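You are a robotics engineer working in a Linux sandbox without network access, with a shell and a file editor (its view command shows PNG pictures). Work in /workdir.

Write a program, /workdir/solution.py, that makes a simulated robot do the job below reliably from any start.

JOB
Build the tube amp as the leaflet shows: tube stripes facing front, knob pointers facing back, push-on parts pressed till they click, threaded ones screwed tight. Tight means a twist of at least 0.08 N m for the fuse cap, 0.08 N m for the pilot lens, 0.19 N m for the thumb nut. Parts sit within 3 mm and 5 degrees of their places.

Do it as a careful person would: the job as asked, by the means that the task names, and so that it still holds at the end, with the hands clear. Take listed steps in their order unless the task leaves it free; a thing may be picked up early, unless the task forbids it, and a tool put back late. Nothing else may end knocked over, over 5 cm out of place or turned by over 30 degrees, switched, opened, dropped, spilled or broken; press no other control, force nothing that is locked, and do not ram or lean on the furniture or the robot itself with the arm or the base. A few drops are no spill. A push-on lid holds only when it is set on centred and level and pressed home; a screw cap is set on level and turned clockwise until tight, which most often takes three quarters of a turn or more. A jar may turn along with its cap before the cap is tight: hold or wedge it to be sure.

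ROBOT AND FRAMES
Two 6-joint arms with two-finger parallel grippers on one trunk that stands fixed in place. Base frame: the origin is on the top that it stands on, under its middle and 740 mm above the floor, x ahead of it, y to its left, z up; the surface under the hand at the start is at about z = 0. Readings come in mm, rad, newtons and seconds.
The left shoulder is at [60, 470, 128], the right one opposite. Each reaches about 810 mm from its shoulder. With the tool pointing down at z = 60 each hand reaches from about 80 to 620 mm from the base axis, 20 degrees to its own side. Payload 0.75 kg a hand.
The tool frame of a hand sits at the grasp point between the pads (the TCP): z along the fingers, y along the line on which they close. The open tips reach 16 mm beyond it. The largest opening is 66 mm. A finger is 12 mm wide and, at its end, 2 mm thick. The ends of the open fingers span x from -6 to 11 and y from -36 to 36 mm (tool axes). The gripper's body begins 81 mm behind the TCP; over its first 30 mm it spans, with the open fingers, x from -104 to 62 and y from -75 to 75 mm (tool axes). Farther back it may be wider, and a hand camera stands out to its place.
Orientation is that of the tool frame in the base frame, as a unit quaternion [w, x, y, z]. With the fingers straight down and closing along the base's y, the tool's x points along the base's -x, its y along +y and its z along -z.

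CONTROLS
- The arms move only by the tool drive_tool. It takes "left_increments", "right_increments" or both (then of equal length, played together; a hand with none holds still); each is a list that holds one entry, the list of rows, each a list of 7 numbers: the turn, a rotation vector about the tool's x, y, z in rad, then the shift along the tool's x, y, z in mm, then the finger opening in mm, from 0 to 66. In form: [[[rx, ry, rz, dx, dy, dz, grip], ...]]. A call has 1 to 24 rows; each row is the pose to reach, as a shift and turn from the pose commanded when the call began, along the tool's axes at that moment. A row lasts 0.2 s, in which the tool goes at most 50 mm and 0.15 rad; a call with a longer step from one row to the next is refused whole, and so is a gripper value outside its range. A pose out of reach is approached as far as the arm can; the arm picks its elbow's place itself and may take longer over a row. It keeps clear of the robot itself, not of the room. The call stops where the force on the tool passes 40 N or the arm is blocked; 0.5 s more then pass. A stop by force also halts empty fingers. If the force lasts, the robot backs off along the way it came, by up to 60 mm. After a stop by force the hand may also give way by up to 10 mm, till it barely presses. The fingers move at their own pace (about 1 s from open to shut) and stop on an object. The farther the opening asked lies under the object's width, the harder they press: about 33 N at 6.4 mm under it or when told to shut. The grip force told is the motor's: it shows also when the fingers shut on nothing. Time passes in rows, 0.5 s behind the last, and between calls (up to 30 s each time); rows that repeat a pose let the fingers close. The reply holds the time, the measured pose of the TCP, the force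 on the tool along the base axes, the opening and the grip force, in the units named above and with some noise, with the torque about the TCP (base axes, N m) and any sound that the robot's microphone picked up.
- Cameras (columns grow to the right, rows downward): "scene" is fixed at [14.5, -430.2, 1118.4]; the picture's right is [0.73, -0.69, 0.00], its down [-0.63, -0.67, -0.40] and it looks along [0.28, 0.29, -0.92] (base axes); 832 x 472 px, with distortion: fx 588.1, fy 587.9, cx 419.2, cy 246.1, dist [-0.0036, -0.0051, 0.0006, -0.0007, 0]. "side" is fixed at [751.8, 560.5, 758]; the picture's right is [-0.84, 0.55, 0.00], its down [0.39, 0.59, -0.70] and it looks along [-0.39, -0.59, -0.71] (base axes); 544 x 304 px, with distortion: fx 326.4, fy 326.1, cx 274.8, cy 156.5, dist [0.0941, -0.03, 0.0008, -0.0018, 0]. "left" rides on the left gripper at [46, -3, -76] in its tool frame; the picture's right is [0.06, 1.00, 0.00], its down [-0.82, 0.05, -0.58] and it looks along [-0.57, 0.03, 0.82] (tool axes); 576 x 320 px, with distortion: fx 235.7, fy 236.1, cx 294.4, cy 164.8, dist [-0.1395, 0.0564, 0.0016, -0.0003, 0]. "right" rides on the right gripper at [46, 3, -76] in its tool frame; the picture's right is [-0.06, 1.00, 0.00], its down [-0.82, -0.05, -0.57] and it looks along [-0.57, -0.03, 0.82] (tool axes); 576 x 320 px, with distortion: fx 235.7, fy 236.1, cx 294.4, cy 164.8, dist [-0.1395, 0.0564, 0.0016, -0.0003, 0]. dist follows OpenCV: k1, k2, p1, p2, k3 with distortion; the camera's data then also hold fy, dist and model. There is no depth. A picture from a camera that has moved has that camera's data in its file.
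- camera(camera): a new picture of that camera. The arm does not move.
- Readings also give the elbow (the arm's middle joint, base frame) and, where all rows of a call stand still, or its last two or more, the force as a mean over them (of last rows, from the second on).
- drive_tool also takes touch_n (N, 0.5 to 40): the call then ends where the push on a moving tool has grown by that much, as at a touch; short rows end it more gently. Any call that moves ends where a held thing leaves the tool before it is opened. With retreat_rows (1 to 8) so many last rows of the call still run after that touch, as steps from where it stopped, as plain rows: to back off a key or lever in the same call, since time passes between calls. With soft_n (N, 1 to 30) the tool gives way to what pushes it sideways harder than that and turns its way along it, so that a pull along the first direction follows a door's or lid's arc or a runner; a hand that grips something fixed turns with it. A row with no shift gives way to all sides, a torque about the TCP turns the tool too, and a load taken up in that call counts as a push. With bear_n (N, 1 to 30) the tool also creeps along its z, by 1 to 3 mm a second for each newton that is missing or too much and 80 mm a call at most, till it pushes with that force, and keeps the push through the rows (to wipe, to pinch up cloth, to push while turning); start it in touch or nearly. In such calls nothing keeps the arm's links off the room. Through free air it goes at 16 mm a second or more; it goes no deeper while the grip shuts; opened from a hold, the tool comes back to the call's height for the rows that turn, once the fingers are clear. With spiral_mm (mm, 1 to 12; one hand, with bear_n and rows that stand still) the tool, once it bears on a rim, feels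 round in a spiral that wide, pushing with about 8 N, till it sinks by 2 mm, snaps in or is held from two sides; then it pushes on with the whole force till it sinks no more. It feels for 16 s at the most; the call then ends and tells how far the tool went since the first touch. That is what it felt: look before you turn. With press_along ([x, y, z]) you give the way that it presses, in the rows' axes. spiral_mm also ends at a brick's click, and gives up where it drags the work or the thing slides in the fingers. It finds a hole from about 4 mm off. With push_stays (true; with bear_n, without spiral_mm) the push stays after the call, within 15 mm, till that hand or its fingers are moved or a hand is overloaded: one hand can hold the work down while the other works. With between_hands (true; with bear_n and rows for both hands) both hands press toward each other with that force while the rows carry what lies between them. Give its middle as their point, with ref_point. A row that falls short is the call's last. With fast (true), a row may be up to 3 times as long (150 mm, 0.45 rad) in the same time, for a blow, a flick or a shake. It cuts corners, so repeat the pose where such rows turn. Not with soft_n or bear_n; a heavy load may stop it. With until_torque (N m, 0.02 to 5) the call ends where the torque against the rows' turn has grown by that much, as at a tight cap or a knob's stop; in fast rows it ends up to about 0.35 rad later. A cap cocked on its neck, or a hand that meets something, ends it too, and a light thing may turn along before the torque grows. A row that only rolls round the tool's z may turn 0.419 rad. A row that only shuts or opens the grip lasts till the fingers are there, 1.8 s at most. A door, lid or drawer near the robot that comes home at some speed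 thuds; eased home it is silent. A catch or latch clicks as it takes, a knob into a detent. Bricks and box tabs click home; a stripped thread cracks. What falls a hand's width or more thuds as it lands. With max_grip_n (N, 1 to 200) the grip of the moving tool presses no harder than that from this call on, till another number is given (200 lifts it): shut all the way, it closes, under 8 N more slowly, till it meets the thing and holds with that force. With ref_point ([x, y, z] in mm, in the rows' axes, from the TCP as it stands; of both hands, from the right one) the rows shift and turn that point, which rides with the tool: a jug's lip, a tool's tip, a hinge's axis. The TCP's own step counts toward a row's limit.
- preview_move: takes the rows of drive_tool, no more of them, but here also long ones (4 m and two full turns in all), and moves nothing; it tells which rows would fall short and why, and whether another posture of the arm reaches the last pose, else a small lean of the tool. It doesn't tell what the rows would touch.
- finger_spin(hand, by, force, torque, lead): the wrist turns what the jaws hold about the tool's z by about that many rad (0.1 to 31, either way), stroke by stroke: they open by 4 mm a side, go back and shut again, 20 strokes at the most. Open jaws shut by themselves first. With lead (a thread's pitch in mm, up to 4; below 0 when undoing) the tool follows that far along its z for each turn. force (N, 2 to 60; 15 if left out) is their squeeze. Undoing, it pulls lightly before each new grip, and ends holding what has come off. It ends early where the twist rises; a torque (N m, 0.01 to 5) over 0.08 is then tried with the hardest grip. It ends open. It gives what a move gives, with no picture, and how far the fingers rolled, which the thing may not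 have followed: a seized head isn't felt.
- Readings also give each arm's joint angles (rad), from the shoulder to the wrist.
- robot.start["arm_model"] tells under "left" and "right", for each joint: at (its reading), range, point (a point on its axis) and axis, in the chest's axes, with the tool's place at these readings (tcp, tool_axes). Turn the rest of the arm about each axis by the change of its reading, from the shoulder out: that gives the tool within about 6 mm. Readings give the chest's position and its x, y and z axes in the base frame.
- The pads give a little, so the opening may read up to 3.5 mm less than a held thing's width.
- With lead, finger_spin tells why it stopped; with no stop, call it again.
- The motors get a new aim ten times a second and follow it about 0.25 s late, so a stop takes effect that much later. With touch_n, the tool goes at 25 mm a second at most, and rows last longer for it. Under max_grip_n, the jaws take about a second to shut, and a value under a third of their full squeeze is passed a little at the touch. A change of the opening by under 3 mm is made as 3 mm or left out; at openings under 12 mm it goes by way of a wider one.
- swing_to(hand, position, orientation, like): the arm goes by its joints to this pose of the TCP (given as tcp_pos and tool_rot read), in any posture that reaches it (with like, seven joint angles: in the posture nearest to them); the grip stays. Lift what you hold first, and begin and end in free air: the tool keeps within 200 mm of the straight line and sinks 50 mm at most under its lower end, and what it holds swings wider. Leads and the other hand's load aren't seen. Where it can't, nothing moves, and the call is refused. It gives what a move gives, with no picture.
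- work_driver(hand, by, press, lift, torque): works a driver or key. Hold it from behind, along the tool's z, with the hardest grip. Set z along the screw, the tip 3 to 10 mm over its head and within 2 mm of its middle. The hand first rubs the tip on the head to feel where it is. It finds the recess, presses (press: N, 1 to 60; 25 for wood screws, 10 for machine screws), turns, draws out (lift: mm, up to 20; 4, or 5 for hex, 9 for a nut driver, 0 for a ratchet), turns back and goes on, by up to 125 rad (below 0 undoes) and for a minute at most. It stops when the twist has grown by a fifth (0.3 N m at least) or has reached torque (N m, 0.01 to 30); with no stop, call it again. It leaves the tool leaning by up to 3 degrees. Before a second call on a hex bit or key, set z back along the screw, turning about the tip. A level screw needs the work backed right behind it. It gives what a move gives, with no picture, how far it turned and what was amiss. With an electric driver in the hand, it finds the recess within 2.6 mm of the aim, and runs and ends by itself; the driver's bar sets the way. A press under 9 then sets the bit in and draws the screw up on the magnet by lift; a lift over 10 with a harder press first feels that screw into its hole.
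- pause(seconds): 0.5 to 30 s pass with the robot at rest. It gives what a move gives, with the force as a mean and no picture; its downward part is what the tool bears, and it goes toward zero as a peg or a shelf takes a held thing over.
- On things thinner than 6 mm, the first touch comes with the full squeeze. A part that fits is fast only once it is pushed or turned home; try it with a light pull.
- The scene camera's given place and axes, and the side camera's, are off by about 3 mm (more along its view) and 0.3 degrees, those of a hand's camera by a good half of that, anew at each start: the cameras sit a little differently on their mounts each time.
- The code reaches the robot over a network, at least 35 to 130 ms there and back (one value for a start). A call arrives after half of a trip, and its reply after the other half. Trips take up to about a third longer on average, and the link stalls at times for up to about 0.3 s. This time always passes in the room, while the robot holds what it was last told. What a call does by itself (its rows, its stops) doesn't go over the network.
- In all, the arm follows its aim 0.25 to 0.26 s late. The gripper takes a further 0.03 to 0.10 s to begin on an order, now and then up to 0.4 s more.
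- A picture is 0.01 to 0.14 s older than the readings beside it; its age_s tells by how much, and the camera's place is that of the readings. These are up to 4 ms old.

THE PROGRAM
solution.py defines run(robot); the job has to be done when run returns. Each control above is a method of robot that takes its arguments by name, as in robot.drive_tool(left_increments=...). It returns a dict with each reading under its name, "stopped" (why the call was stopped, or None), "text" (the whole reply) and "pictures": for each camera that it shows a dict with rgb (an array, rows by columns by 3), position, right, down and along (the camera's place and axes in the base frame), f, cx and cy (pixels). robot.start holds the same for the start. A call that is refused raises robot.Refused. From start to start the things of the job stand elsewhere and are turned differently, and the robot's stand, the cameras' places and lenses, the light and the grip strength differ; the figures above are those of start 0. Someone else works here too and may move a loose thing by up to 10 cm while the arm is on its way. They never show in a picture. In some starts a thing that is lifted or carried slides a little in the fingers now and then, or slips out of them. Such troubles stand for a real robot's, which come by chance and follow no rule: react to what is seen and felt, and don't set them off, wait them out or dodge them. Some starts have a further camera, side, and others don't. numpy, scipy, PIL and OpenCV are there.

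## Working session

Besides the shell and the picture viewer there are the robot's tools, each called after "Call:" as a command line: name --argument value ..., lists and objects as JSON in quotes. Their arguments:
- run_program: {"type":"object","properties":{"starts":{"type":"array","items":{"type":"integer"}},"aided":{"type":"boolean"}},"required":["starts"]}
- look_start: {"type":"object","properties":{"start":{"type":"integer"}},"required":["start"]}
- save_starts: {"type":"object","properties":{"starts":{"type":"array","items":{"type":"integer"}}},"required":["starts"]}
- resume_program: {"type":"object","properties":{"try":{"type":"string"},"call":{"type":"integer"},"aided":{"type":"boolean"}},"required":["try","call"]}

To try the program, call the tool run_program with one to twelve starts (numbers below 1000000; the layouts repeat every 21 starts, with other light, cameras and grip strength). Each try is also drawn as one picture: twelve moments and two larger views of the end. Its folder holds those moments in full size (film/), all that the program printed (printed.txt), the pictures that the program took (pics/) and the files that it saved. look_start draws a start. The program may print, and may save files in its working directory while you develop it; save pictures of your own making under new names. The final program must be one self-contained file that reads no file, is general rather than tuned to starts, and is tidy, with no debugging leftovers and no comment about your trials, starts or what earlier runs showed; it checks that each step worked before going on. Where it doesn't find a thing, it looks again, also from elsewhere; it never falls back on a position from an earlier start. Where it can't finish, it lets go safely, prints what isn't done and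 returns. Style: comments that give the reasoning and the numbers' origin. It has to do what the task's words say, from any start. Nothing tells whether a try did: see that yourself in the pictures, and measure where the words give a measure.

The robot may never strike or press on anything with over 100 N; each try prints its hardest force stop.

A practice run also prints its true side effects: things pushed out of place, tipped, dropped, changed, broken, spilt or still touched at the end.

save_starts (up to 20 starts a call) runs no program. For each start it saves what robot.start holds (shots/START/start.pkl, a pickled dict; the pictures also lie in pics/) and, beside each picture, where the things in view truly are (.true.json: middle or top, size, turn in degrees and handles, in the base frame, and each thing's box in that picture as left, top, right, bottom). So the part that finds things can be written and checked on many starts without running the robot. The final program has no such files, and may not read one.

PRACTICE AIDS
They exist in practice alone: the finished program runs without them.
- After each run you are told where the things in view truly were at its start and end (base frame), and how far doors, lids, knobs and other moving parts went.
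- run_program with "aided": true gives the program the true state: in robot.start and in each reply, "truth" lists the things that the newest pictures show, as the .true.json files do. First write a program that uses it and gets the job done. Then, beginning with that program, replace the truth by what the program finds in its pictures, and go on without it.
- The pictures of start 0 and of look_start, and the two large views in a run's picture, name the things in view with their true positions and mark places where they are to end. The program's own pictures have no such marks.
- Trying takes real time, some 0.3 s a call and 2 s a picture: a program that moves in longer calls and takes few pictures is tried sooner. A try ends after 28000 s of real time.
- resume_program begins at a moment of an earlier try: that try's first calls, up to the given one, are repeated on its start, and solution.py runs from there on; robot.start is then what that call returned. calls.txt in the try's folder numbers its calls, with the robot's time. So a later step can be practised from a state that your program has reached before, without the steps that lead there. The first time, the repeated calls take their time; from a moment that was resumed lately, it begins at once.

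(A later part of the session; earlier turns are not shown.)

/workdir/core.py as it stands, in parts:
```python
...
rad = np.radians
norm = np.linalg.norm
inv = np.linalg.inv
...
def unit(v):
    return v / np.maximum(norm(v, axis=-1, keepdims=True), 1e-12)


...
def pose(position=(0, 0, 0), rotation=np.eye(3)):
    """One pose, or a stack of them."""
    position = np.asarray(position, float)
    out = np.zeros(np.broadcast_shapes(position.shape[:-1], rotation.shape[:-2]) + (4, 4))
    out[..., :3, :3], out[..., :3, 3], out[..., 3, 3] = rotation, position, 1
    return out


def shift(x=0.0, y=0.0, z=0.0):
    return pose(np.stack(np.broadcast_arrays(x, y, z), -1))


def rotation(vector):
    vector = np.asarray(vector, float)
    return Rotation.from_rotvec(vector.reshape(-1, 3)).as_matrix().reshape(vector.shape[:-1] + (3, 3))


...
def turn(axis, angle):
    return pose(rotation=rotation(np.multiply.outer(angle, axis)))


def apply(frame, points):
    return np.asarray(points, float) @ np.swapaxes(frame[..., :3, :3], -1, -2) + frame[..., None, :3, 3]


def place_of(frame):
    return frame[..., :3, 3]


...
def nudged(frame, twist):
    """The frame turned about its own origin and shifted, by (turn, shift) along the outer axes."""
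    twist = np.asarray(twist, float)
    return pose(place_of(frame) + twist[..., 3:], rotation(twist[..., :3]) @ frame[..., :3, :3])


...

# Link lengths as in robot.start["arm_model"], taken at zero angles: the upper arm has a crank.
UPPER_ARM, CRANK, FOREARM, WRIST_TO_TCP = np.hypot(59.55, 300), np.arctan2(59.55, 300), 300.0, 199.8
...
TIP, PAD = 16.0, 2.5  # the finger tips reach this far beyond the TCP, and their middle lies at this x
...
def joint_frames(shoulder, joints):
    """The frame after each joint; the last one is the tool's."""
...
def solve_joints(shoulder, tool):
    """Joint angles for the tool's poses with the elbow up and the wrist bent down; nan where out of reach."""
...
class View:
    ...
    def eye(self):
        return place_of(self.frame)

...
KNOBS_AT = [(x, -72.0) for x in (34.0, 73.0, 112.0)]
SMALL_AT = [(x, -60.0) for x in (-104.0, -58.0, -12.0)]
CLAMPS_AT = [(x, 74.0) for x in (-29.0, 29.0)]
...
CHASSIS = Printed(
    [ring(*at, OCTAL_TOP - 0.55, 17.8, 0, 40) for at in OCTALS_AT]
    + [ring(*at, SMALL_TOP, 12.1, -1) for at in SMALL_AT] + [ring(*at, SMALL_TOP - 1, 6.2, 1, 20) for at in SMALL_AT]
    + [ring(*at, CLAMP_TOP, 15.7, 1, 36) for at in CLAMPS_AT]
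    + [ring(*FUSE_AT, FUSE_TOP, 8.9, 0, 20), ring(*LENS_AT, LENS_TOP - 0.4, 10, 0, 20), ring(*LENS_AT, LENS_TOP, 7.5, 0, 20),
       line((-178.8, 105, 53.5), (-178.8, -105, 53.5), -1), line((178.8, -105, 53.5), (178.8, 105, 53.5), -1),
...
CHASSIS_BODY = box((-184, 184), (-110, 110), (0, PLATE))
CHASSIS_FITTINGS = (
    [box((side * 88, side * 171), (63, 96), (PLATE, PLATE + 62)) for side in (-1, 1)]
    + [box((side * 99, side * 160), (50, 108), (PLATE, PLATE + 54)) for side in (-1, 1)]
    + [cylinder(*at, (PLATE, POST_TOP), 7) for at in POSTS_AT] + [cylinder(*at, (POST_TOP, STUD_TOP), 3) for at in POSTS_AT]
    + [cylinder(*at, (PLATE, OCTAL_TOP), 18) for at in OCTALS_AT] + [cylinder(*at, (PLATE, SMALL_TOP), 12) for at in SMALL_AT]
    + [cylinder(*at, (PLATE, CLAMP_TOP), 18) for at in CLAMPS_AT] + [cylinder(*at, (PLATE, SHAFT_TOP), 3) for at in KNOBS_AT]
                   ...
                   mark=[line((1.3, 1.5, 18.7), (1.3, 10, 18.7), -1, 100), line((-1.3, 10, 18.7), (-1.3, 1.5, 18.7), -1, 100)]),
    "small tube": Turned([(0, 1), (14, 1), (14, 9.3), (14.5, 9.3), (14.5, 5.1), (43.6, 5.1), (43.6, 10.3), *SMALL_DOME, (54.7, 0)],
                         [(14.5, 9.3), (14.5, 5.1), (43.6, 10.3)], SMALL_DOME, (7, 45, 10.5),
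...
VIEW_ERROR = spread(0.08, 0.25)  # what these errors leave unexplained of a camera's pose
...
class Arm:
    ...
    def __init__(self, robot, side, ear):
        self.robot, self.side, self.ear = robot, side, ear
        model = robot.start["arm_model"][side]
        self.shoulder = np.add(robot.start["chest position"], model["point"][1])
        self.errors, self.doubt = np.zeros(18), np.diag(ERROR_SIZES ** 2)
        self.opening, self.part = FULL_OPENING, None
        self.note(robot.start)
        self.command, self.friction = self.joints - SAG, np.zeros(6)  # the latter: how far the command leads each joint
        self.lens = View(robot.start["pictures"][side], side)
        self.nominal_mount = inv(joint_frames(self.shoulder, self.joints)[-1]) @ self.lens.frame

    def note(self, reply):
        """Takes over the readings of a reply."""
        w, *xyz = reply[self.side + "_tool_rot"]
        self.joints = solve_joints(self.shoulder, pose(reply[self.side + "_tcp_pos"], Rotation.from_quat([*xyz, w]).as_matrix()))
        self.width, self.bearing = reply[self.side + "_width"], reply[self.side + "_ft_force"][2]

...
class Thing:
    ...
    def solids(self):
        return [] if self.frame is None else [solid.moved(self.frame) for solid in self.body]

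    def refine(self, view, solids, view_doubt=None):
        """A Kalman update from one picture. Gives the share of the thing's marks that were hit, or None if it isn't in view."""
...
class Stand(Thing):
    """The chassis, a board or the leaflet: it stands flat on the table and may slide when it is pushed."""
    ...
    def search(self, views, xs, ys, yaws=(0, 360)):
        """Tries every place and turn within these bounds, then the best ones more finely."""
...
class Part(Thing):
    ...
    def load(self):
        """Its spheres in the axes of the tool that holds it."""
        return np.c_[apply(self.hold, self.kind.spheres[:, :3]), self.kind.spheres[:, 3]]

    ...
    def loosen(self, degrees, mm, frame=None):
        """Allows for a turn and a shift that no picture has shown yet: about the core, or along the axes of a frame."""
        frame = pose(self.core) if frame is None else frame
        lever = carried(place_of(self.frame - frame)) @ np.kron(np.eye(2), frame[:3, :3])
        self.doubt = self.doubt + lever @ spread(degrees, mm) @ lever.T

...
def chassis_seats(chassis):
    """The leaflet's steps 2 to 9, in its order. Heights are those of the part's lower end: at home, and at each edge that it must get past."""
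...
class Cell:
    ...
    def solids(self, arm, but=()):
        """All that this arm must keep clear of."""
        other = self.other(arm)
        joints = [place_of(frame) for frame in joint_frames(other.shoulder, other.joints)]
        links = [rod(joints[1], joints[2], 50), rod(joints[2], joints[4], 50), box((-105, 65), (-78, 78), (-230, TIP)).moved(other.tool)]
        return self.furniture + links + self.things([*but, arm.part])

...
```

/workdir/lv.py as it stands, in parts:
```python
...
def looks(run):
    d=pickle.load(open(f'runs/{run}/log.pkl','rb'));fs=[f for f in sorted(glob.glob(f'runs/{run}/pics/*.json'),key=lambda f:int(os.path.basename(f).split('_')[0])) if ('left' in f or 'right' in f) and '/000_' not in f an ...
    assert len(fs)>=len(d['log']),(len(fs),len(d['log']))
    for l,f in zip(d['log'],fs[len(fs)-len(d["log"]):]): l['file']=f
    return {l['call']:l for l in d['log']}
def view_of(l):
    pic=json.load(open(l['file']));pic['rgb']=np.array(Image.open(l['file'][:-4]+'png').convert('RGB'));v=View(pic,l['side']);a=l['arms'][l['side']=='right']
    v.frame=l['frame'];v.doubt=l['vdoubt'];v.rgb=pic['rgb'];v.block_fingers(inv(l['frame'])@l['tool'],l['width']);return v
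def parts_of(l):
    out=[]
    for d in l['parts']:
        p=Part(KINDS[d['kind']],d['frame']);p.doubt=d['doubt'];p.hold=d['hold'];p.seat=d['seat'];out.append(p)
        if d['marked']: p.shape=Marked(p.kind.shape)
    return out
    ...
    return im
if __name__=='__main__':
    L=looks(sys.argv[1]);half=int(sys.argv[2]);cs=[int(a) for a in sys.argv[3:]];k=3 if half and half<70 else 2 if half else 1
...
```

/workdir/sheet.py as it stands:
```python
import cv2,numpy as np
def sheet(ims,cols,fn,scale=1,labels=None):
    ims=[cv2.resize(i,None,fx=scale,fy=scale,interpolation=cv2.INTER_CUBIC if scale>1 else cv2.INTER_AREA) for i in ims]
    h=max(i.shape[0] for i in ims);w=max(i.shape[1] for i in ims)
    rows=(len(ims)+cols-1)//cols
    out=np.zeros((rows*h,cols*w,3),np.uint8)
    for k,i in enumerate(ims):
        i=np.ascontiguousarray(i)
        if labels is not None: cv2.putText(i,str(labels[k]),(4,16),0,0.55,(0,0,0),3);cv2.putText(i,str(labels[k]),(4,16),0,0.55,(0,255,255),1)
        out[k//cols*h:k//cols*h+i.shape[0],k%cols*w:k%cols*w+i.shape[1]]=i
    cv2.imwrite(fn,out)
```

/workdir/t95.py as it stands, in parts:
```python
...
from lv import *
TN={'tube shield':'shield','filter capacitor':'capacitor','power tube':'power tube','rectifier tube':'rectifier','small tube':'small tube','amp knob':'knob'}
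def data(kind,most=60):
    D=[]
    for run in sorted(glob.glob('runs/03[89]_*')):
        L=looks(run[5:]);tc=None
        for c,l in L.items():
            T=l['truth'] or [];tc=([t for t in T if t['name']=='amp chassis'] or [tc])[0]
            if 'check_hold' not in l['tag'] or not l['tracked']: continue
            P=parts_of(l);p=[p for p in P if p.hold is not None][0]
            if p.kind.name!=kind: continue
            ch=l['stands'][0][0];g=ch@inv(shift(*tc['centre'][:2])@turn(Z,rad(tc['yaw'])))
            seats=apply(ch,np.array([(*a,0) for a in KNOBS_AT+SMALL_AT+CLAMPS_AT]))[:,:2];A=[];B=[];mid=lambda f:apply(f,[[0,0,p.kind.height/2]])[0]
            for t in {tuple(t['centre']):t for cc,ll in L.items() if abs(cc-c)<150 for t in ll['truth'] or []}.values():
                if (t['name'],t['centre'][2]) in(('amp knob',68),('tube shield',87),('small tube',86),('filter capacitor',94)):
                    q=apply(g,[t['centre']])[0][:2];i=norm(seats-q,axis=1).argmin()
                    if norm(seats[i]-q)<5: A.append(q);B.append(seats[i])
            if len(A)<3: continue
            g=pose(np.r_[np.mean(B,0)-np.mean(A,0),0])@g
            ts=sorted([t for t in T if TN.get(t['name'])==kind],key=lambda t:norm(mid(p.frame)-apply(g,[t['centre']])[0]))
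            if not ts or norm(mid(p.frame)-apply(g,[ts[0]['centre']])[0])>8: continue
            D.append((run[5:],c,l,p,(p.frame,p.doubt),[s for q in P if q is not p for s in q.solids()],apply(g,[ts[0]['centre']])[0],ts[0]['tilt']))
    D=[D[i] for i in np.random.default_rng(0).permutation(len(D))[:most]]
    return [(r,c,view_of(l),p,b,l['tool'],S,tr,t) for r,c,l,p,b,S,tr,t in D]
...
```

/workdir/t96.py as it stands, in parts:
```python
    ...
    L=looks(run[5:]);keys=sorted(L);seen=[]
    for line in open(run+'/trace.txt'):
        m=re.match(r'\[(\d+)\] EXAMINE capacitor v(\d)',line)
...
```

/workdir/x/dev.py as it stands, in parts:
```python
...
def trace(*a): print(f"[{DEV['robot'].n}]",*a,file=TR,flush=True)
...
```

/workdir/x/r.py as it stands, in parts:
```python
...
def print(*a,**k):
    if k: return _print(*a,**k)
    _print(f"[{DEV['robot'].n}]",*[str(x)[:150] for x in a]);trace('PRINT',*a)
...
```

```bash
cd /workdir && cat src/c_view.py
```

```text
# ------------------------------------------------------------------------------------------------
# Pictures, and fitting the edges of a model to them
# ------------------------------------------------------------------------------------------------

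PAINTS = ("red", "blue", "green", "orange", "brass", "grey", "dark", "glint")


def paint_maps(rgb):
    """Which of the paints each pixel may be, a bit for each. Ratios of colours don't change with the light: the grey table has
    about 0.1 for log red/green and -0.13 for log blue/green in every camera, the boards' wood 0.33 and -0.43."""
    red, green, blue = np.moveaxis(cv2.GaussianBlur(np.log(rgb + 12), (0, 0), 0.8), -1, 0)
    warm, cold = red - green, blue - green
    grey, dark = (warm < 0.45) & (np.abs(cold + 0.1) < 0.21), (warm < 0.6) & (cold < 0.1) & (green < np.log(65))
    glint = cv2.dilate(np.abs(cv2.Laplacian(blue, -1)), np.ones((3, 3))) > 0.1
    return np.packbits([warm > 0.7, cold > 0.2, (warm < -0.15) & (cold < -0.2), (warm > 0.48) & (cold < -0.3),
                        (np.abs(warm - 0.27) < 0.37) & (cold < -0.6), grey, dark, glint], 0, bitorder="little")[0]


def ring(x, y, z, radius, polarity=0, count=28):
    """Edge points of a level circle. An edge point is a row of position, tangent and polarity:
    +1 where the picture gets lighter outward, -1 where darker, 0 where that depends on the light."""
    a = np.linspace(0, 2 * np.pi, count, endpoint=False)
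    c, s, zero = np.cos(a), np.sin(a), np.zeros(count)
    return np.c_[x + radius * c, y + radius * s, z + zero, -s, c, zero, polarity + zero]


def line(start, end, polarity=0, count=25):
    """Edge points of a straight line; "outward" is to its right, seen from above."""
    tangent = unit(np.subtract(end, start, dtype=float))
    return np.c_[np.linspace(start, end, count), np.tile(tangent, (count, 1)), np.full(count, polarity)]


def moved_edges(frame, edges):
    return np.c_[apply(frame, edges[:, :3]), edges[:, 3:6] @ frame[:3, :3].T, edges[:, 6]]


def camera_pose(picture):
    axes = np.array([picture["right"], picture["down"], picture["along"]], float).T
    return pose(picture["position"], rotation(rotation_vector(axes)))


class View:
    """A picture with its lens and the camera's pose in the world."""

    def __init__(self, picture, camera):
        self.camera, self.frame = camera, camera_pose(picture)
        self.joints, self.tracked = None, False  # for a hand's camera: its arm's posture, and whether it made out the chassis
        rgb = np.asarray(picture["rgb"], np.float32)
        self.height, self.width = rgb.shape[:2]
        self.focal = np.array([picture["f"], picture.get("fy", picture["f"])], float)
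        self.centre = np.array([picture["cx"], picture["cy"]], float)
        self.dist = np.array(picture.get("dist", np.zeros(5)), float)
        self.blocked = np.zeros(rgb.shape[:2], bool)
        # In logarithms an edge is as strong in the shade as in the light; the 25 keeps the grain of black down.
        self.log, self.paints = cv2.GaussianBlur(np.log(rgb + 25), (0, 0), 0.7), paint_maps(rgb)
        self.doubt = spread(0.3, 3)  # of the camera's pose
        self.known_slopes = {}

    @property
    def eye(self):
        return place_of(self.frame)

    def pixels(self, local):
        """Pixels of points given in the camera's axes; far outside the picture if they can't be seen."""
        depth = np.maximum(local[..., 2], 1e-3)
        x, y = local[..., 0] / depth, local[..., 1] / depth
        k1, k2, p1, p2, k3 = self.dist
        r2 = np.minimum(x * x + y * y, 4.0)  # the lens polynomial holds only within the picture
        gain = 1 + r2 * (k1 + r2 * (k2 + r2 * k3))
        bent = np.stack([x * gain + 2 * p1 * x * y + p2 * (r2 + 2 * x * x),
                         y * gain + 2 * p2 * x * y + p1 * (r2 + 2 * y * y)], -1)
        return np.clip(bent * self.focal + self.centre, -5000, 5000)

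    def project(self, points, frame=None):
        frame = self.frame if frame is None else frame
        return self.pixels((points - frame[..., None, :3, 3]) @ frame[..., :3, :3])

    def lookup(self, image, uv):
        """The image's values at the nearest pixels."""
        return image[np.clip(np.rint(uv[..., 1]), 0, self.height - 1).astype(int),
                     np.clip(np.rint(uv[..., 0]), 0, self.width - 1).astype(int)]

    def shows(self, uv):
        """Whether these pixels are in the picture and not covered by the hand's own fingers."""
        inside = (uv > 2).all(-1) & (uv[..., 0] < self.width - 3) & (uv[..., 1] < self.height - 3)
        return inside & ~self.lookup(self.blocked, uv)

    def sees(self, points, solids=(), grow=0.0):
        seen = self.shows(self.project(points))
        for solid in solids:
            seen[seen] = ~solid.hides(points[seen], self.eye, grow)
        return seen

    def block_fingers(self, tool_in_camera, opening):
        """Masks the fingers, with three pixels to spare for the camera's mounting error."""
        mask = np.zeros(self.blocked.shape, np.uint8)
        for side in (-1, 1):
            rings = np.array([[(x, side * (opening / 2 + y), z) for x in (x0, x1) for y in (inner, outer)]
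                              for z, x0, x1, inner, outer in FINGER])
            steps = np.linspace(rings[:-1], rings[1:], 5, axis=1).reshape(-1, 4, 3)
            for corners in np.concatenate([steps[:-1], steps[1:]], 1):
                local = apply(tool_in_camera, corners)
                if local[:, 2].min() > 5:
                    cv2.fillConvexPoly(mask, cv2.convexHull(np.rint(self.pixels(local)).astype(np.int32)), 1)
        self.blocked = cv2.dilate(mask, np.ones((7, 7), np.uint8)) > 0

    def normals(self, edges, frame=None):
        """Pixels of the edge points and the picture's directions across the edges."""
        uv = self.project(edges[..., :3], frame)
        along = unit(self.project(edges[..., :3] + 0.2 * edges[..., 3:6], frame) - uv)
        return uv, np.stack([-along[..., 1], along[..., 0]], -1)

    def slopes(self, blur):
        """The direction of the strongest change of colour at each pixel, at full length only for clear edges."""
        if blur not in self.known_slopes:
            smooth = cv2.GaussianBlur(self.log, (0, 0), blur)
            both = np.stack([cv2.Sobel(smooth, -1, 1, 0), cv2.Sobel(smooth, -1, 0, 1)], -1) / 8
            channel = (both ** 2).sum(-1).argmax(-1)
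            best = np.take_along_axis(both, channel[..., None, None], 2)[:, :, 0]
            best /= norm(best, axis=-1, keepdims=True) + 0.02
            best[self.blocked] = best[[0, -1]] = best[:, [0, -1]] = 0
            self.known_slopes[blur] = best.astype(np.float16)  # dozens of views are kept at a time
        return self.known_slopes[blur]

    def agreement(self, slopes, uv, across, polarity):
        """About 1 for an edge point on a picture's edge of its direction, about 0 anywhere else."""
        slope = self.lookup(slopes, uv).astype(float)
        crossing = (slope * across).sum(-1)
        return np.where(polarity == 0, 2.75 * np.abs(crossing) - 1.75 * norm(slope, axis=-1), crossing * polarity)

    def find_edges(self, edges, reach):
        """Seeks each edge point across its edge, preferring near ones. Gives which were found, where, and the normals."""
        uv, across = self.normals(edges)
        steps = np.arange(-reach - 1, reach + 1.01, 0.5)
        grid = (uv[:, None] + steps[:, None] * across[:, None]).astype(np.float32)
        profile = cv2.remap(self.log, grid[..., 0], grid[..., 1], cv2.INTER_CUBIC, borderMode=cv2.BORDER_REPLICATE)
        change = profile[:, 2:] - profile[:, :-2]
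        strength = norm(change, axis=2) * (change.sum(2) * edges[:, 6:7] >= 0)
        before, here, after, steps = strength[:, :-2], strength[:, 1:-1], strength[:, 2:], steps[2:-2]
        score = np.where((here > before) & (here >= after), np.minimum(here, 0.25), 0) * np.exp(-0.85 * (steps / reach) ** 2)
        best = np.arange(len(edges)), score.argmax(1)
        fraction = 0.25 * (before[best] - after[best]) / np.minimum(before[best] - 2 * here[best] + after[best], -1e-6)
        found = score[best] > 0.035
        return found, (uv + (steps[best[1]] + fraction)[:, None] * across)[found], across[found]

    def find_dots(self, points, reach):
        """Seeks small dark dots. Gives which were found, and where."""
        grey = cv2.transform(self.log, np.full((1, 3), 1 / 3))
        darkness = cv2.GaussianBlur(grey, (0, 0), 2.2) - cv2.GaussianBlur(grey, (0, 0), 0.6)
        steps = np.arange(-reach, reach + 0.01, 0.25)
        offsets = np.stack(np.meshgrid(steps, steps), -1).reshape(-1, 2)
        grid = (self.project(points)[:, None] + offsets).astype(np.float32)
        values = cv2.remap(darkness, grid[..., 0], grid[..., 1], cv2.INTER_CUBIC)
        best = values.argmax(1)
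        found = (np.abs(offsets[best]).max(1) < reach) & (values.max(1) > 0.025)
        return found, grid[np.arange(len(points)), best][found]


def likeness(view, shape, frames, blur):
    """For each of a stack of poses: how well the shape's edges and paints agree with the picture, from 0
    to about 1, and what share of it is in the picture."""
    frames, edges, spots = shape.sketches(frames, view.eye)
    cameras = inv(frames) @ view.frame
    uv, across = view.normals(edges, cameras)
    shown = view.shows(uv)
    score = (view.agreement(view.slopes(blur), uv, across, edges[..., 6]) * shown).sum(-1) / (shown.sum(-1) + 1)
    if spots is not None:
        uv, paint = view.project(spots[..., :3], cameras), spots[..., 3].astype(int)
        counted = view.shows(uv) & (paint >= 0)
        right = (view.lookup(view.paints, uv) >> paint) % 2 == 1
        score = (0.15 + 0.85 * score) * (0.25 + 0.75 * ((right & counted).sum(-1) + 0.7) / (counted.sum(-1) + 1))
    return score, shown.mean(-1)


def robust_step(residuals, size, prior_offset, prior_weight, scale, noise=1.0):
    """One Gauss-Newton step for `size` unknowns with a prior, in which far-off residuals count little.
    residuals(step) gives pixels for a stack of steps. Returns the step and the information in the residuals."""
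    table = residuals(np.vstack([np.zeros(size), 1e-4 * np.eye(size)]))
    slope = (table[0] - table[1:]).T / 1e-4
    weight = 1 / (1 + (table[0] / scale) ** 2) / noise ** 2
    information = slope.T @ (slope * weight[:, None])
    return np.linalg.solve(information + prior_weight,
                           slope.T @ (weight * table[0]) - prior_weight @ prior_offset), information


@dataclass
class Fit:
    frame: np.ndarray
    information: np.ndarray  # what the picture alone tells on the frame's twist
    hits: int  # marks that lie on the picture's own
    share: float

    def alone(self, prior, covariance):
        """Takes the prior out of the fit again. Gives the twist that the picture alone speaks for, and its covariance."""
        noise = inv(self.information + 1e-3 * inv(covariance))
        return noise @ (self.information + inv(covariance)) @ twist_between(prior, self.frame), noise


def fit(view, shape, prior, covariance, solids=()):
    """Moves a shape from its prior pose till its edges and dots meet the picture's. None if too little of it is in view."""
    def visible(frame):
        edges, dots = shape.marks(apply(inv(frame), [view.eye])[0])
        places = apply(frame, dots)
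        near = norm(places - view.eye, axis=1) < 1.25 * view.focal[0]  # farther dots are under 2 px
        return edges[view.sees(apply(frame, edges[:, :3]), solids)], dots[near & view.sees(places, solids)]

    def cameras(frame, twists):
        return inv(nudged(frame, twists)) @ view.frame

    weight, (edges, dots) = inv(covariance), visible(prior)
    if len(edges) < 20:
        return None

    # The less is known, the more poses are drawn from the prior; each is also slid across the picture.
    some = edges[::1 + len(edges) // 200]
    draws = np.random.default_rng(0).multivariate_normal(np.zeros(6), covariance, 300)
    blur = np.median(np.std(view.project(some[:, :3], cameras(prior, draws[:30])), axis=0).max(-1))
    draws = np.vstack([np.zeros(6), draws[:int(np.clip(blur ** 2, 0, 300))]])
    reach = int(np.clip(2 * blur, 4, 12)) // 2 * 2
    slides, starts = np.mgrid[-reach:reach + 1:2, -reach:reach + 1:2].reshape(2, -1).T, []
    for draw, uv, across in zip(draws, *view.normals(some, cameras(prior, draws))):
        score = view.agreement(view.slopes(1.3), uv + slides[:, None], across, some[:, 6]).mean(-1)
        starts.append((score.max(), nudged(prior, draw), uv + slides[score.argmax()]))

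    fits = []
    for _, frame, wanted in sorted(starts, key=lambda start: -start[0])[:4]:
        step, _ = robust_step(lambda d: (wanted - view.project(some[:, :3], cameras(frame, d))).reshape(len(d), -1),
                              6, twist_between(prior, frame), weight, 1e3)
        frame = nudged(frame, step)
        for reach in (4, 3, 2, 2):
            edges, dots = visible(frame)
            if len(edges) < 20:
                break
            on_edge, edge_uv, across = view.find_edges(moved_edges(frame, edges), reach)
            on_dot, dot_uv = view.find_dots(apply(frame, dots), min(reach, 3)) if len(dots) else ([], np.zeros((0, 2)))

            def residuals(d):
                frames = cameras(frame, d)
                return np.hstack([((edge_uv - view.project(edges[on_edge, :3], frames)) * across).sum(-1),
                                  1.5 * (dot_uv - view.project(dots[on_dot], frames)).reshape(len(d), -1)])
            for _ in range(3):
                step, information = robust_step(residuals, 6, twist_between(prior, frame), weight, 0.3 * reach)
                frame = nudged(frame, step)
        else:
            hits = int((np.abs(residuals(np.zeros((1, 6)))) < 0.8).sum())
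            fits.append(Fit(frame, information, hits, hits / (len(edges) + 2 * len(dots))))
    return max(fits, key=lambda found: found.hits, default=None)
```

```bash
cd /workdir && cat > t97.py <<'E'
# shields at the second rim: estimated and true offsets, outcome
from lv import *
import re
np.set_printoptions(precision=1,suppress=True,linewidth=220,sign=' ')
S=chassis_seats(None)
def align(L,c,tc,ch):
    g=ch@inv(shift(*tc['centre'][:2])@turn(Z,rad(tc['yaw'])))
    seats=apply(ch,np.array([(*a,0) for a in KNOBS_AT+SMALL_AT+CLAMPS_AT]))[:,:2];A=[];B=[]
    for t in {tuple(t['centre']):t for cc,ll in L.items() if abs(cc-c)<200 for t in ll['truth'] or []}.values():
        if (t['name'],t['centre'][2]) in(('amp knob',68),('tube shield',87),('small tube',86)):
            q=apply(g,[t['centre']])[0][:2];i=norm(seats-q,axis=1).argmin()
            if norm(seats[i]-q)<5: A.append(q);B.append(seats[i])
    return pose(np.r_[np.mean(B,0)-np.mean(A,0),0])@g
def cases(pat):
  for run in sorted(glob.glob(pat)):
    try: L=looks(run[5:])
    except AssertionError: continue
    d=pickle.load(open(f'{run}/log.pkl','rb'));M={m['n']:m for m in d['mot']};keys=sorted(L);tc=None
    def tool(l,h,r):
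        e=l['arms'][h=='right']['errors'];sh=np.add(d['start']['chest position'],d['start']['arm_model'][h]['point'][1]);w,*x=r[h+'_tool_rot']
        q=solve_joints(sh,pose(r[h+'_tcp_pos'],Rotation.from_quat([*x,w]).as_matrix()));return pose(sh)@nudged(np.eye(4),e[6:12])@pose(-sh)@joint_frames(sh,q+e[:6])[-1]
    for c in keys[:-1]:
        l=L[c];tc=([t for t in l['truth'] or [] if t['name']=='amp chassis'] or [tc])[0]
        if 'lower>check_hold' not in l['tag']: continue
        i=[i for i,p in enumerate(l['parts']) if p['hold'] is not None][0];p=l['parts'][i]
        if p['kind']!='shield': continue
        ch=l['stands'][0][0];z=place_of(inv(ch)@p['frame'])
        if z[2]>80: continue
        nxt=keys[keys.index(c)+1];ms=[M[n] for n in range(c+1,nxt) if n in M]
        # the hold after this look
        f=re.search(r'\[%d\] SIGHT (\w+) ([\d.]+) moved \[([^\]]*)\]'%c,open(run+'/trace.txt').read())
        v=view_of(l);P=parts_of(l);q=P[i];o=[s for r in P if r is not q for s in r.solids()]+Stand(CHASSIS,[CHASSIS_BODY,*CHASSIS_FITTINGS],ch).solids()
        q.loosen((0.2,0.7,0.2),(0.4,0.2,0.4),l['tool']@shift(PAD,0,8));share=q.refine(v,o,VIEW_ERROR);hold=inv(l['tool'])@q.frame
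        seat=min(S[8:11],key=lambda s:norm(place_of(s.spot)-z));sf=ch@seat.spot
        g=align(L,c,tc,ch);mid=apply(q.frame,[31*Z])[0];t=min([t for t in l['truth'] if t['name']=='tube shield'],key=lambda t:norm(apply(g,[t['centre']])[0]-mid))
        y=unit(l['tool'][:3,1]*[1,1,0]);x=np.cross(y,-Z);x*=np.sign(x@(v.eye-q.core));B=np.array([x,y,Z])
        err=B@(apply(g,[t['centre']])[0]-mid)
        yield dict(run=run[5:],c=c,l=l,q=q,v=v,o=o,ms=ms,B=B,err=err,sf=sf,hold=hold,tool=tool,t=t,share=share,true=apply(g,[t['centre']])[0],ch=ch)
if __name__=='__main__':
  for k in cases(sys.argv[1]):
    l,B,q=k['l'],k['B'],k['q'];s=''
    for m in k['ms']:
        tag=m['tag'].split('>')[-1];T=k['tool'](l,m['h'],m['r'])@k['hold'];off=B@place_of(T-k['sf'])
        if tag in('relax','press') or off[2]>20: break
        s+=f" {tag[:4]}({off[0]:.1f} {off[1]:.1f} {off[2]:.0f})"+('POP' if 'pop' in m['text'] else '')
    cam=apply(inv(q.frame),[k['v'].eye])[0]
    print(k['run'][:3],k['run'][9:],k['c'],l['side'][0],f"az{np.degrees(np.arctan2(*(k['ch'][:3,:3].T@B[0])[1::-1])):4.0f} cam{np.hypot(*cam[:2]):3.0f},{cam[2]:3.0f} sh{k['share']:.2f} err({k['err'][0]:.1f} {k['err'][1]:.1f}) t{k['t']['tilt']}",s)
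E
python3 t97.py 'runs/040_*' | cut -c1-200
```

```text
040 178 552 r az 167 cam 93, 78 sh0.99 err(-0.3 0.5) t0  sett(-0.4 -0.6 13) move(0.4 0.6 4) move(-0.2 -0.2 2) sink(-0.5 -0.6 0)
040 178 602 l az  60 cam 81,101 sh0.91 err(0.0 -0.5) t0  sett(-1.0 -0.7 18) sett(0.1 -0.1 15) sett(0.5 -0.0 12) move(-0.6 1.3 4) move(-0.1 1.2 1) sink(0.9 0.8 1)
040 178 642 l az  78 cam 91, 58 sh0.93 err(-0.4 0.2) t0  sett(-1.1 -0.6 11) sett(-0.2 0.3 9) sett(0.9 0.9 8) sett(0.4 0.2 9) move(-1.3 0.2 9) sink(-1.1 0.0 9) feel(2.6 0.6 2)POP sink(2.2 0.7 2)
040 178 704 l az  75 cam 28,141 sh0.92 err(-0.3 -0.0) t0  move(0.2 0.3 4) move(-0.3 0.1 3) sink(-1.9 -0.3 2)
040 180 768 l az 110 cam 66,121 sh0.92 err(0.3 0.0) t0  sett(-0.3 1.4 11) sett(-0.6 0.4 9) sett(0.2 -1.5 10) sett(-1.2 0.4 12) move(-1.2 1.5 9) sink(-1.1 1.5 9) feel(1.1 -0.1 0) sink(1.1 -0.0 0)
040 180 809 l az-177 cam 96, 53 sh0.85 err(0.3 0.2) t1  move(-1.4 0.3 9) sink(-1.9 -0.1 9) feel(-0.4 -0.2 -0) sink(-0.5 -0.4 -0) set_(2.5 -0.6 -5)
040 180 871 r az -58 cam 95, 63 sh0.76 err(0.3 0.1) t4  sett(0.4 1.2 11) sett(0.1 -0.1 11) move(-1.6 -0.7 10) sink(-3.0 -0.9 9)
040 180 885 r az -58 cam 96, 58 sh0.84 err(0.6 0.3) t2  sett(1.1 0.1 10) move(-0.7 0.0 9) sink(-0.8 -0.0 9) feel(0.7 1.2 2) sink(0.9 0.8 1)
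040 181 546 l az-100 cam 65,121 sh0.93 err(0.0 0.9) t0  move(-0.7 0.3 9) sink(-3.5 0.4 8)
040 181 558 l az-100 cam 70,115 sh0.93 err(-0.2 0.7) t1  sett(1.2 0.6 10) sett(0.4 -0.9 10) move(-0.5 -2.0 9) sink(-0.4 -2.0 9) feel(0.7 -0.8 2) sink(0.6 -0.6 2)
040 181 594 l az -90 cam 54,109 sh0.91 err(-0.2 -0.4) t0  sett(-0.3 0.7 14) sett(-0.4 0.6 11) move(-1.0 -0.4 10) sink(-1.2 -0.2 10) feel(-1.7 -0.2 9)
040 181 610 l az -90 cam 55,108 sh0.93 err(-0.4 -0.5) t0  sett(-1.0 1.0 13) sett(0.1 -0.8 12) move(-0.3 -0.1 9) sink(-0.2 -0.0 9) feel(-0.3 -1.0 9)POP
040 181 624 l az -90 cam 55,107 sh0.92 err(0.4 -0.7) t0  sett(0.1 -0.6 10) move(-0.2 1.2 10) sink(-0.3 1.3 10) feel(4.0 1.3 2)POP sink(3.3 1.8 2)
040 181 701 r az  -2 cam 91, 79 sh0.92 err(-0.5 -0.2) t0  sett(0.0 2.8 10) sett(0.7 -0.9 11) move(-1.5 -1.5 10)POP sink(-1.5 -1.5 10) feel(-0.1 -0.7 9)
040 181 755 r az -76 cam 92, 78 sh0.97 err(-0.4 -0.3) t0  move(0.3 0.4 4) move(0.1 0.4 2) sink(-0.8 0.6 2)
040 181 904 r az -58 cam 93, 57 sh0.86 err(0.2 0.2) t0  move(-1.7 0.7 10) sink(-2.4 0.7 9)
040 181 915 r az -58 cam 93, 52 sh0.86 err(-0.9 0.2) t0  sett(0.1 -0.2 11) move(-1.3 -0.0 10) sink(-2.2 -0.3 9) feel(1.1 -0.5 7)
040 181 928 r az -58 cam 93, 50 sh0.89 err(-0.2 -0.1) t1  sett(0.1 -0.2 10) move(-1.7 1.6 10) sink(-1.7 1.5 9) feel(-1.2 0.8 9)
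040 181 941 r az -59 cam 95, 44 sh0.84 err(-0.2 0.2) t1  sett(0.4 -0.8 10) sett(-0.2 0.7 12) move(-2.4 0.8 10) sink(-2.6 0.7 10) feel(1.4 0.1 2)POP sink(0.7 1.0 1)
040 181 992 r az  51 cam 93, 55 sh0.90 err(-0.2 -0.7) t1  sett(-1.3 0.8 11) sett(0.8 -0.5 12) move(-0.3 -0.5 9) sink(-0.1 -0.8 9) feel(0.0 -1.8 9)POP
040 181 1046 r az   4 cam 92, 58 sh0.84 err(-0.3 0.4) t1  sett(-0.8 0.4 13) move(-1.5 -0.7 9) sink(-1.4 -0.9 9)POP feel(1.4 0.9 1) sink(-0.5 0.9 1)
040 181 1102 r az -54 cam 50,112 sh0.81 err(0.9 0.0) t0  sett(1.8 -1.4 11) sett(-0.6 -0.5 13) move(-1.0 0.9 8) sink(-1.5 1.0 7) feel(1.6 0.8 0)POP sink(1.2 0.9 -0)
040 181 1155 r az  80 cam 27,143 sh0.94 err(-0.4 0.5) t0  move(0.8 -0.6 4) move(-0.3 -0.1 1) sink(0.1 0.6 0)
040 182 647 l az -30 cam 64,103 sh0.86 err(-0.2 -0.3) t0  move(0.7 0.2 2) sink(0.4 -0.1 1)
040 182 698 l az -30 cam 64,112 sh0.83 err(-0.0 -0.5) t0  move(0.1 -1.1 5) sink(0.1 -0.1 0) sink(0.1 -0.1 0)
040 182 754 l az   6 cam 90, 74 sh0.96 err(-0.9 -0.1) t0  sett(0.5 0.3 9) sett(-0.0 0.7 9) sett(-0.3 0.7 10) move(-0.7 -1.9 9) sink(-0.6 -2.4 9)
040 182 768 l az   6 cam 94, 63 sh0.74 err(0.6 -0.4) t5  move(0.4 -0.5 11) sink(-3.3 -1.0 9)
040 182 779 l az   5 cam 94, 62 sh0.78 err(-0.3 -0.7) t1  sett(-0.7 -0.7 12) move(-0.6 -0.1 9) sink(-1.2 -0.1 8) feel(-0.8 0.1 0) sink(-0.5 -0.3 0)
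040 185 652 l az -30 cam 64,101 sh0.79 err(-0.0 0.7) t0  sett(0.1 -0.8 12) move(-2.0 0.5 10) sink(-0.6 0.5 9) feel(-1.6 -0.6 2) sink(-1.1 -0.1 2)
040 185 690 l az -76 cam 53,111 sh0.91 err(0.0 -0.4) t0  move(-1.7 0.1 10) sink(-2.4 0.2 10)
040 185 702 l az -76 cam 55,110 sh0.91 err(-0.2 0.2) t0  move(1.1 -0.5 5) move(0.7 -0.6 2) sink(-0.8 -1.3 2)
040 185 742 l az -34 cam 51,110 sh0.89 err(-0.4 -0.2) t1  move(0.5 -0.9 3) sink(-0.4 -0.8 2)
040 188 568 l az 152 cam 94, 56 sh0.93 err(-0.0 -0.3) t0  sett(-0.6 0.4 7) sett(-0.6 0.4 8) sett(1.0 1.0 10) sett(0.9 -0.7 10) move(-0.5 0.2 8) sink(-0.1 0.4 1) sink(0.0 0.3 1)
040 188 604 l az  70 cam 87, 79 sh0.99 err(-0.3 0.3) t0  sett(1.4 0.7 9) sett(-1.6 0.9 12) sett(0.8 0.2 10) sett(0.9 -0.1 9) move(-1.1 0.4 9) sink(-1.3 0.2 9) feel(0.2 -0.1 1) sink(0.4 0.3 1)
040 188 645 l az  78 cam 89, 79 sh0.99 err(-1.5 0.4) t1  sett(-0.3 0.5 9) sett(1.1 -0.3 10) sett(-0.6 -0.1 12) move(-1.0 1.6 9) sink(-1.0 1.5 9) feel(-2.0 1.2 9)
040 188 661 l az  78 cam 89, 77 sh0.98 err(-0.9 0.2) t0  sett(1.5 0.1 9) sett(-1.1 0.0 13) move(-2.8 -0.8 9)POP sink(-2.3 -0.6 9) feel(1.5 -0.4 1) sink(-0.1 -0.2 1)
040 191 571 r az-105 cam 95, 62 sh0.83 err(0.3 0.0) t5  move(-0.6 0.2 10) sink(-1.6 0.5 10) feel(1.0 1.1 8)
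040 191 585 r az-105 cam 94, 63 sh0.86 err(0.4 -0.3) t1  move(-0.2 -0.3 3) move(-0.5 0.1 1) sink(-0.1 0.1 1)
040 191 645 r az  17 cam 90, 80 sh0.89 err(-0.9 -0.1) t0  sett(1.0 0.5 11) move(-3.0 -0.9 9)POP sink(-2.7 -1.1 8)
040 191 658 r az  17 cam 91, 77 sh0.87 err(-0.3 -0.3) t0  sett(0.5 0.4 10) sett(1.0 -0.3 12) move(-1.1 -0.4 10) sink(-1.4 -0.5 9) feel(-1.4 0.6 2) sink(-1.2 0.7 2)
040 191 701 l az -91 cam 91, 82 sh0.80 err(0.9 -0.2) t1  move(-1.6 -1.8 9) sink(-1.4 -2.0 10)
040 191 713 l az -92 cam 92, 81 sh0.78 err(1.7 -0.6) t1  sett(-0.1 -0.2 10) move(0.7 0.1 9) sink(0.7 -0.4 9) feel(8.9 2.0 1)POP
040 192 584 l az -30 cam 80,102 sh0.87 err(0.5 0.1) t1  move(-3.2 -1.0 9) sink(-0.2 -0.4 9) feel(2.3 0.4 -1) sink(-0.4 0.5 -2) set_(0.3 -0.1 -3)
040 192 612 l az -10 cam 77, 98 sh0.91 err(0.6 -0.4) t1  move(-1.3 -0.3 8) sink(-0.9 -0.4 8) feel(0.8 0.4 1) sink(0.3 -0.2 1)
040 192 644 l az -20 cam 93, 32 sh0.70 err(0.5 -0.1) t2  sett(-0.2 0.2 11) move(-1.3 -0.6 9) sink(-1.2 -0.4 9) feel(1.1 1.3 1) sink(0.6 0.6 1)
```

```bash
cd /workdir && cat > t98.py <<'E'
# per joint: change of the true command and of the reading in the calls of a stretch
import sys,pickle
from core import *
np.set_printoptions(precision=1,suppress=True,linewidth=220,sign=' ',formatter={'float':lambda x:f'{x:5.1f}'})
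def track(run):
    d=pickle.load(open(f'runs/{run}/log.pkl','rb'));cmd={};out=[]
    for h in('left','right'):
        w,*x=d['start'][h+'_tool_rot'];cmd[h]=pose(d['start'][h+'_tcp_pos'],Rotation.from_quat([*x,w]).as_matrix())
    for m in d['mot']:
        h,r=m['h'],m['r'];sh=np.add(d['start']['chest position'],d['start']['arm_model'][h]['point'][1]);w,*x=r[h+'_tool_rot'];T=pose(r[h+'_tcp_pos'],Rotation.from_quat([*x,w]).as_matrix())
        reset=bool(r['stopped']) or 'bear_n' in m['o'] or 'out of reach' in m['text']
        if reset: cmd[h]=T
        elif len(m['rows']): row=np.array(m['rows'][-1]);cmd[h]=cmd[h]@pose(row[3:6],rotation(row[:3]))
        out.append(dict(m,q=solve_joints(sh,T),qc=solve_joints(sh,cmd[h]),reset=reset,sh=sh))
    return out
if __name__=='__main__':
    last={}
    for m in track(sys.argv[1]):
        p=last.get(m['h']);last[m['h']]=m
        if p and int(sys.argv[2])<=m['n']<=int(sys.argv[3]): print(m['n'],m['h'][0],m['tag'].split('>')[-1][:6].ljust(6),'dq',1e3*(m['q']-p['q']),'lag',1e3*(m['qc']-m['q']),'R'*m['reset'])
E
python3 t98.py 040_start180 758 776; echo; python3 t98.py 040_start188 558 574; echo;  python3 t98.py 040_start188 596 610; echo;  python3 t98.py 040_start178 634 648
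```

```text
758 l move_t dq [  3.0  40.5  29.3   8.5 -70.6 -17.2] lag [  1.2  10.8  10.4   7.4  -5.0 -11.3] 
759 l settle dq [ -3.4   4.9   1.3   7.4   2.7 -16.1] lag [ -2.7   8.0  12.0   3.6   0.0  -4.0] 
760 l set_fi dq [ -0.2  -0.3   1.1   0.2  -0.8  -0.5] lag [ -2.5   8.2  10.9   3.4   0.8  -3.4] 
761 l move_t dq [ -3.5 -21.7 -29.8 -12.6  62.7  18.4] lag [  0.2 -30.7  -2.0  -0.0  -1.8   3.3] 
762 l travel dq [-387.3 471.7 -1096.6 -224.7 478.6 1001.7] lag [  0.5   3.0   1.5  -9.9  -5.7   6.3] 
764 l settle dq [  1.4   8.2  32.7  -1.1 -36.6  -0.0] lag [  4.6  -4.0  22.1 -12.2 -16.5   6.6] 
766 l move_t dq [ -0.6  -0.5  43.1  -0.5 -35.3  -0.3] lag [ -0.5 -47.0  30.5  -6.4 -23.7  -2.3] 
767 l move_t dq [ -2.5 -18.1 142.5   1.6 -140.2  -5.4] lag [  0.4 -44.5  22.4  -5.8 -16.1  -4.3] 
769 l settle dq [  4.2  -0.4  -0.2   1.2   2.0  -1.6] lag [  1.7 -38.4  17.4  -3.2 -16.4  -7.1] 
770 l settle dq [ -3.0  -1.6   7.7   3.7  -9.1  -4.1] lag [ -3.1 -46.9  24.0  -4.3 -15.7  -5.7] 
771 l settle dq [ -1.4  -0.6  -2.3  -5.0   4.6   7.0] lag [ -2.0 -47.7  10.3  -5.1  -7.8  -4.8] 
772 l settle dq [  2.1  -1.9  -1.1   3.8  -2.8 -12.1] lag [  2.0 -46.0  17.2  -1.2 -10.9  -3.5] 
773 l move_t dq [ -1.6  -3.9  17.4   8.3 -17.2   3.2] lag [ -2.7  -8.9  27.2  -9.1 -14.6   3.5] 
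774 l sink   dq [  2.8   0.3  -0.5  -6.4   0.7   1.5] lag [  0.1  13.1  18.4 -15.1  -1.3   4.7] 
775 l feel_f dq [ -3.1  31.2 -31.5  -0.4  33.4  -2.7] lag [  0.0   0.0   0.0   0.0   0.0   0.0] R
776 l sink   dq [  2.2 -30.1  56.6  -4.2 -53.3   0.9] lag [  1.5  -5.5  -3.3  -0.1   0.3   5.3] 

558 l move_t dq [  1.0 -22.1 -17.6   1.3  44.3  -9.7] lag [  0.6 -29.6 -15.4   0.0   8.8  -5.1] 
559 l travel dq [-763.8 -68.2 -607.1 871.9  45.8 -831.1] lag [  2.6 -17.1 -49.3   6.1  10.3   7.3] 
560 l travel dq [-272.9 199.3 154.5 265.9 -335.8 -521.0] lag [  6.1  -5.5  -5.2  -0.5  -8.0  -0.3] 
562 l settle dq [ 15.0  -2.0  36.4   5.1 -28.4 -35.3] lag [  4.6 -35.2  -9.9   0.0  -3.7   1.1] 
563 l settle dq [ -3.9  -7.1  -0.9  -1.1   1.4   3.6] lag [ -0.7 -31.1 -24.6   1.9   4.5   5.4] 
565 l move_t dq [ -3.9  -0.6  20.5  15.7 -14.3 -36.5] lag [  0.6   6.4 -14.0   1.3   2.1   4.9] 
566 l sink   dq [  0.3  24.6  -2.9 -12.3  12.9   7.1] lag [  6.7   4.3 -24.0 -10.1   1.4  14.6] 
567 l move_t dq [  0.4  20.7  55.8  28.8 -47.9 -87.2] lag [  5.9   3.9  -2.9   6.9  -6.4  -1.4] 
569 l settle dq [  2.2   1.3  13.8  -1.8 -13.9  -1.3] lag [  5.5 -17.8 -10.4  -4.1  -0.4  10.4] 
570 l settle dq [  0.3  -2.0   2.7  -0.4  -2.3  -1.4] lag [  0.7 -30.7 -31.0  -9.6  12.6  17.1] 
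571 l settle dq [ -1.8  -1.0 -10.0  -8.9  11.6  12.9] lag [  0.8 -31.8 -31.8  -6.1   9.6  10.7] 
572 l settle dq [ -1.0   1.3   0.1   4.8  -3.7 -11.7] lag [  7.9 -31.6 -17.8  -3.0   2.7   8.1] 
573 l move_t dq [  3.7  -2.6  11.4   0.8  -8.6 -12.7] lag [  6.2   5.5 -17.9  -0.1   2.3   7.1] 
574 l sink   dq [ -1.1  14.1  -4.4   0.3   2.5  -0.5] lag [  0.8  13.1 -24.6 -15.3   8.0  19.9] 

596 l move_t dq [  0.9 -26.5 -10.0   1.4  45.0  11.7] lag [  0.5 -36.1 -14.6   6.6  11.0  -5.3] 
597 l travel dq [-754.4 -212.2 -470.0 -355.8 -272.8 186.5] lag [ -2.9  14.7 -28.6  -2.6   3.0   3.6] 
598 l travel dq [-416.8  -1.1 281.1 -354.1 -737.2 351.1] lag [  0.2   6.0   4.7  -5.8 -13.0  -1.4] 
600 l settle dq [  3.0   3.9  42.9 -33.4 -45.1  31.2] lag [  3.1   4.0   3.0  -5.6 -11.1   1.6] 
602 l move_t dq [ -2.7   7.7  23.4 -19.9 -24.5  31.4] lag [ -1.3   7.6  -7.6   2.7  -3.0 -10.3] 
603 l move_t dq [ -1.8  33.1  67.2 -72.0 -83.5  88.3] lag [  2.3  11.2 -12.5   2.6   0.4  -8.1] 
605 l settle dq [  3.0   6.9  -9.5   7.4   8.6  -1.3] lag [  3.7   9.7 -23.2   2.7   3.3  -7.7] 
606 l settle dq [ -2.2   0.1  -5.9  -3.7  -5.0  -0.5] lag [ -0.3  -9.6 -18.7  -1.4   0.8  -8.0] 
607 l settle dq [  3.3   1.1   4.7  -3.9   6.4   0.0] lag [  2.4 -25.2  -9.7   8.9   5.2 -16.6] 
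608 l settle dq [ -5.5  -2.0   2.5  17.3  -7.3 -10.0] lag [  0.9 -26.1 -13.0  -4.9   3.4  -2.5] 
609 l move_t dq [  3.1   1.8   7.2 -34.1 -13.0  27.8] lag [  4.7  10.4  -8.2  -7.3   2.2   5.2] 
610 l sink   dq [  1.4   2.2  -3.3  -4.3   5.9   8.1] lag [  2.2  28.2 -11.9  15.4  11.2 -10.8] 

635 l settle dq [ 11.0  15.8  17.1 -33.6 -33.2  32.6] lag [  5.7   2.0  10.9 -15.7  -5.0  12.0] 
636 l settle dq [ -0.6   0.4   8.0 -10.1   4.0  10.4] lag [ -0.6 -32.4   4.2  -7.3   0.9   2.0] 
637 l settle dq [ -0.8  -1.0 -21.9  20.8  17.9 -23.8] lag [ -1.5 -37.4   9.4 -16.1 -16.4  11.1] 
639 l move_t dq [ -4.5   0.2  34.9 -28.6 -48.8  36.4] lag [  1.3  -3.9  10.6 -18.4  -5.9  12.4] 
640 l move_t dq [  5.9  34.1  62.7 -87.8 -70.8 106.0] lag [  2.3   4.3   6.3  -7.2  -3.2   3.7] 
641 l settle dq [ -6.2   6.3  -1.3  25.8  -1.8 -23.9] lag [  1.1   5.7  -8.2 -16.4   7.8  11.5] 
643 l settle dq [  2.7   5.1  -4.6 -24.7   3.2  28.1] lag [  6.8   4.1  -3.4 -19.2   4.8  12.1] 
644 l settle dq [  0.8   1.4   0.1   8.1  -0.7 -16.5] lag [  7.5 -25.3  10.6 -20.6  -1.5  17.3] 
645 l settle dq [  1.8  -0.1   2.1  -0.5   0.9   6.8] lag [  6.3 -33.0  11.0 -27.4   4.9  23.1] 
646 l settle dq [  0.5  -0.9   2.6 -12.4  -0.6  15.9] lag [ -0.5 -37.2   8.8 -18.7   4.4   8.6] 
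647 l move_t dq [ -0.6   0.3   4.6 -17.0 -12.0   4.5] lag [ -2.3  -1.7  14.2 -13.6  -4.6  15.2] 
648 l sink   dq [ -4.7  -2.3   1.7  19.6  -6.0  -8.7] lag [  1.0  19.9  19.7  -9.3  12.0  13.8] 
```

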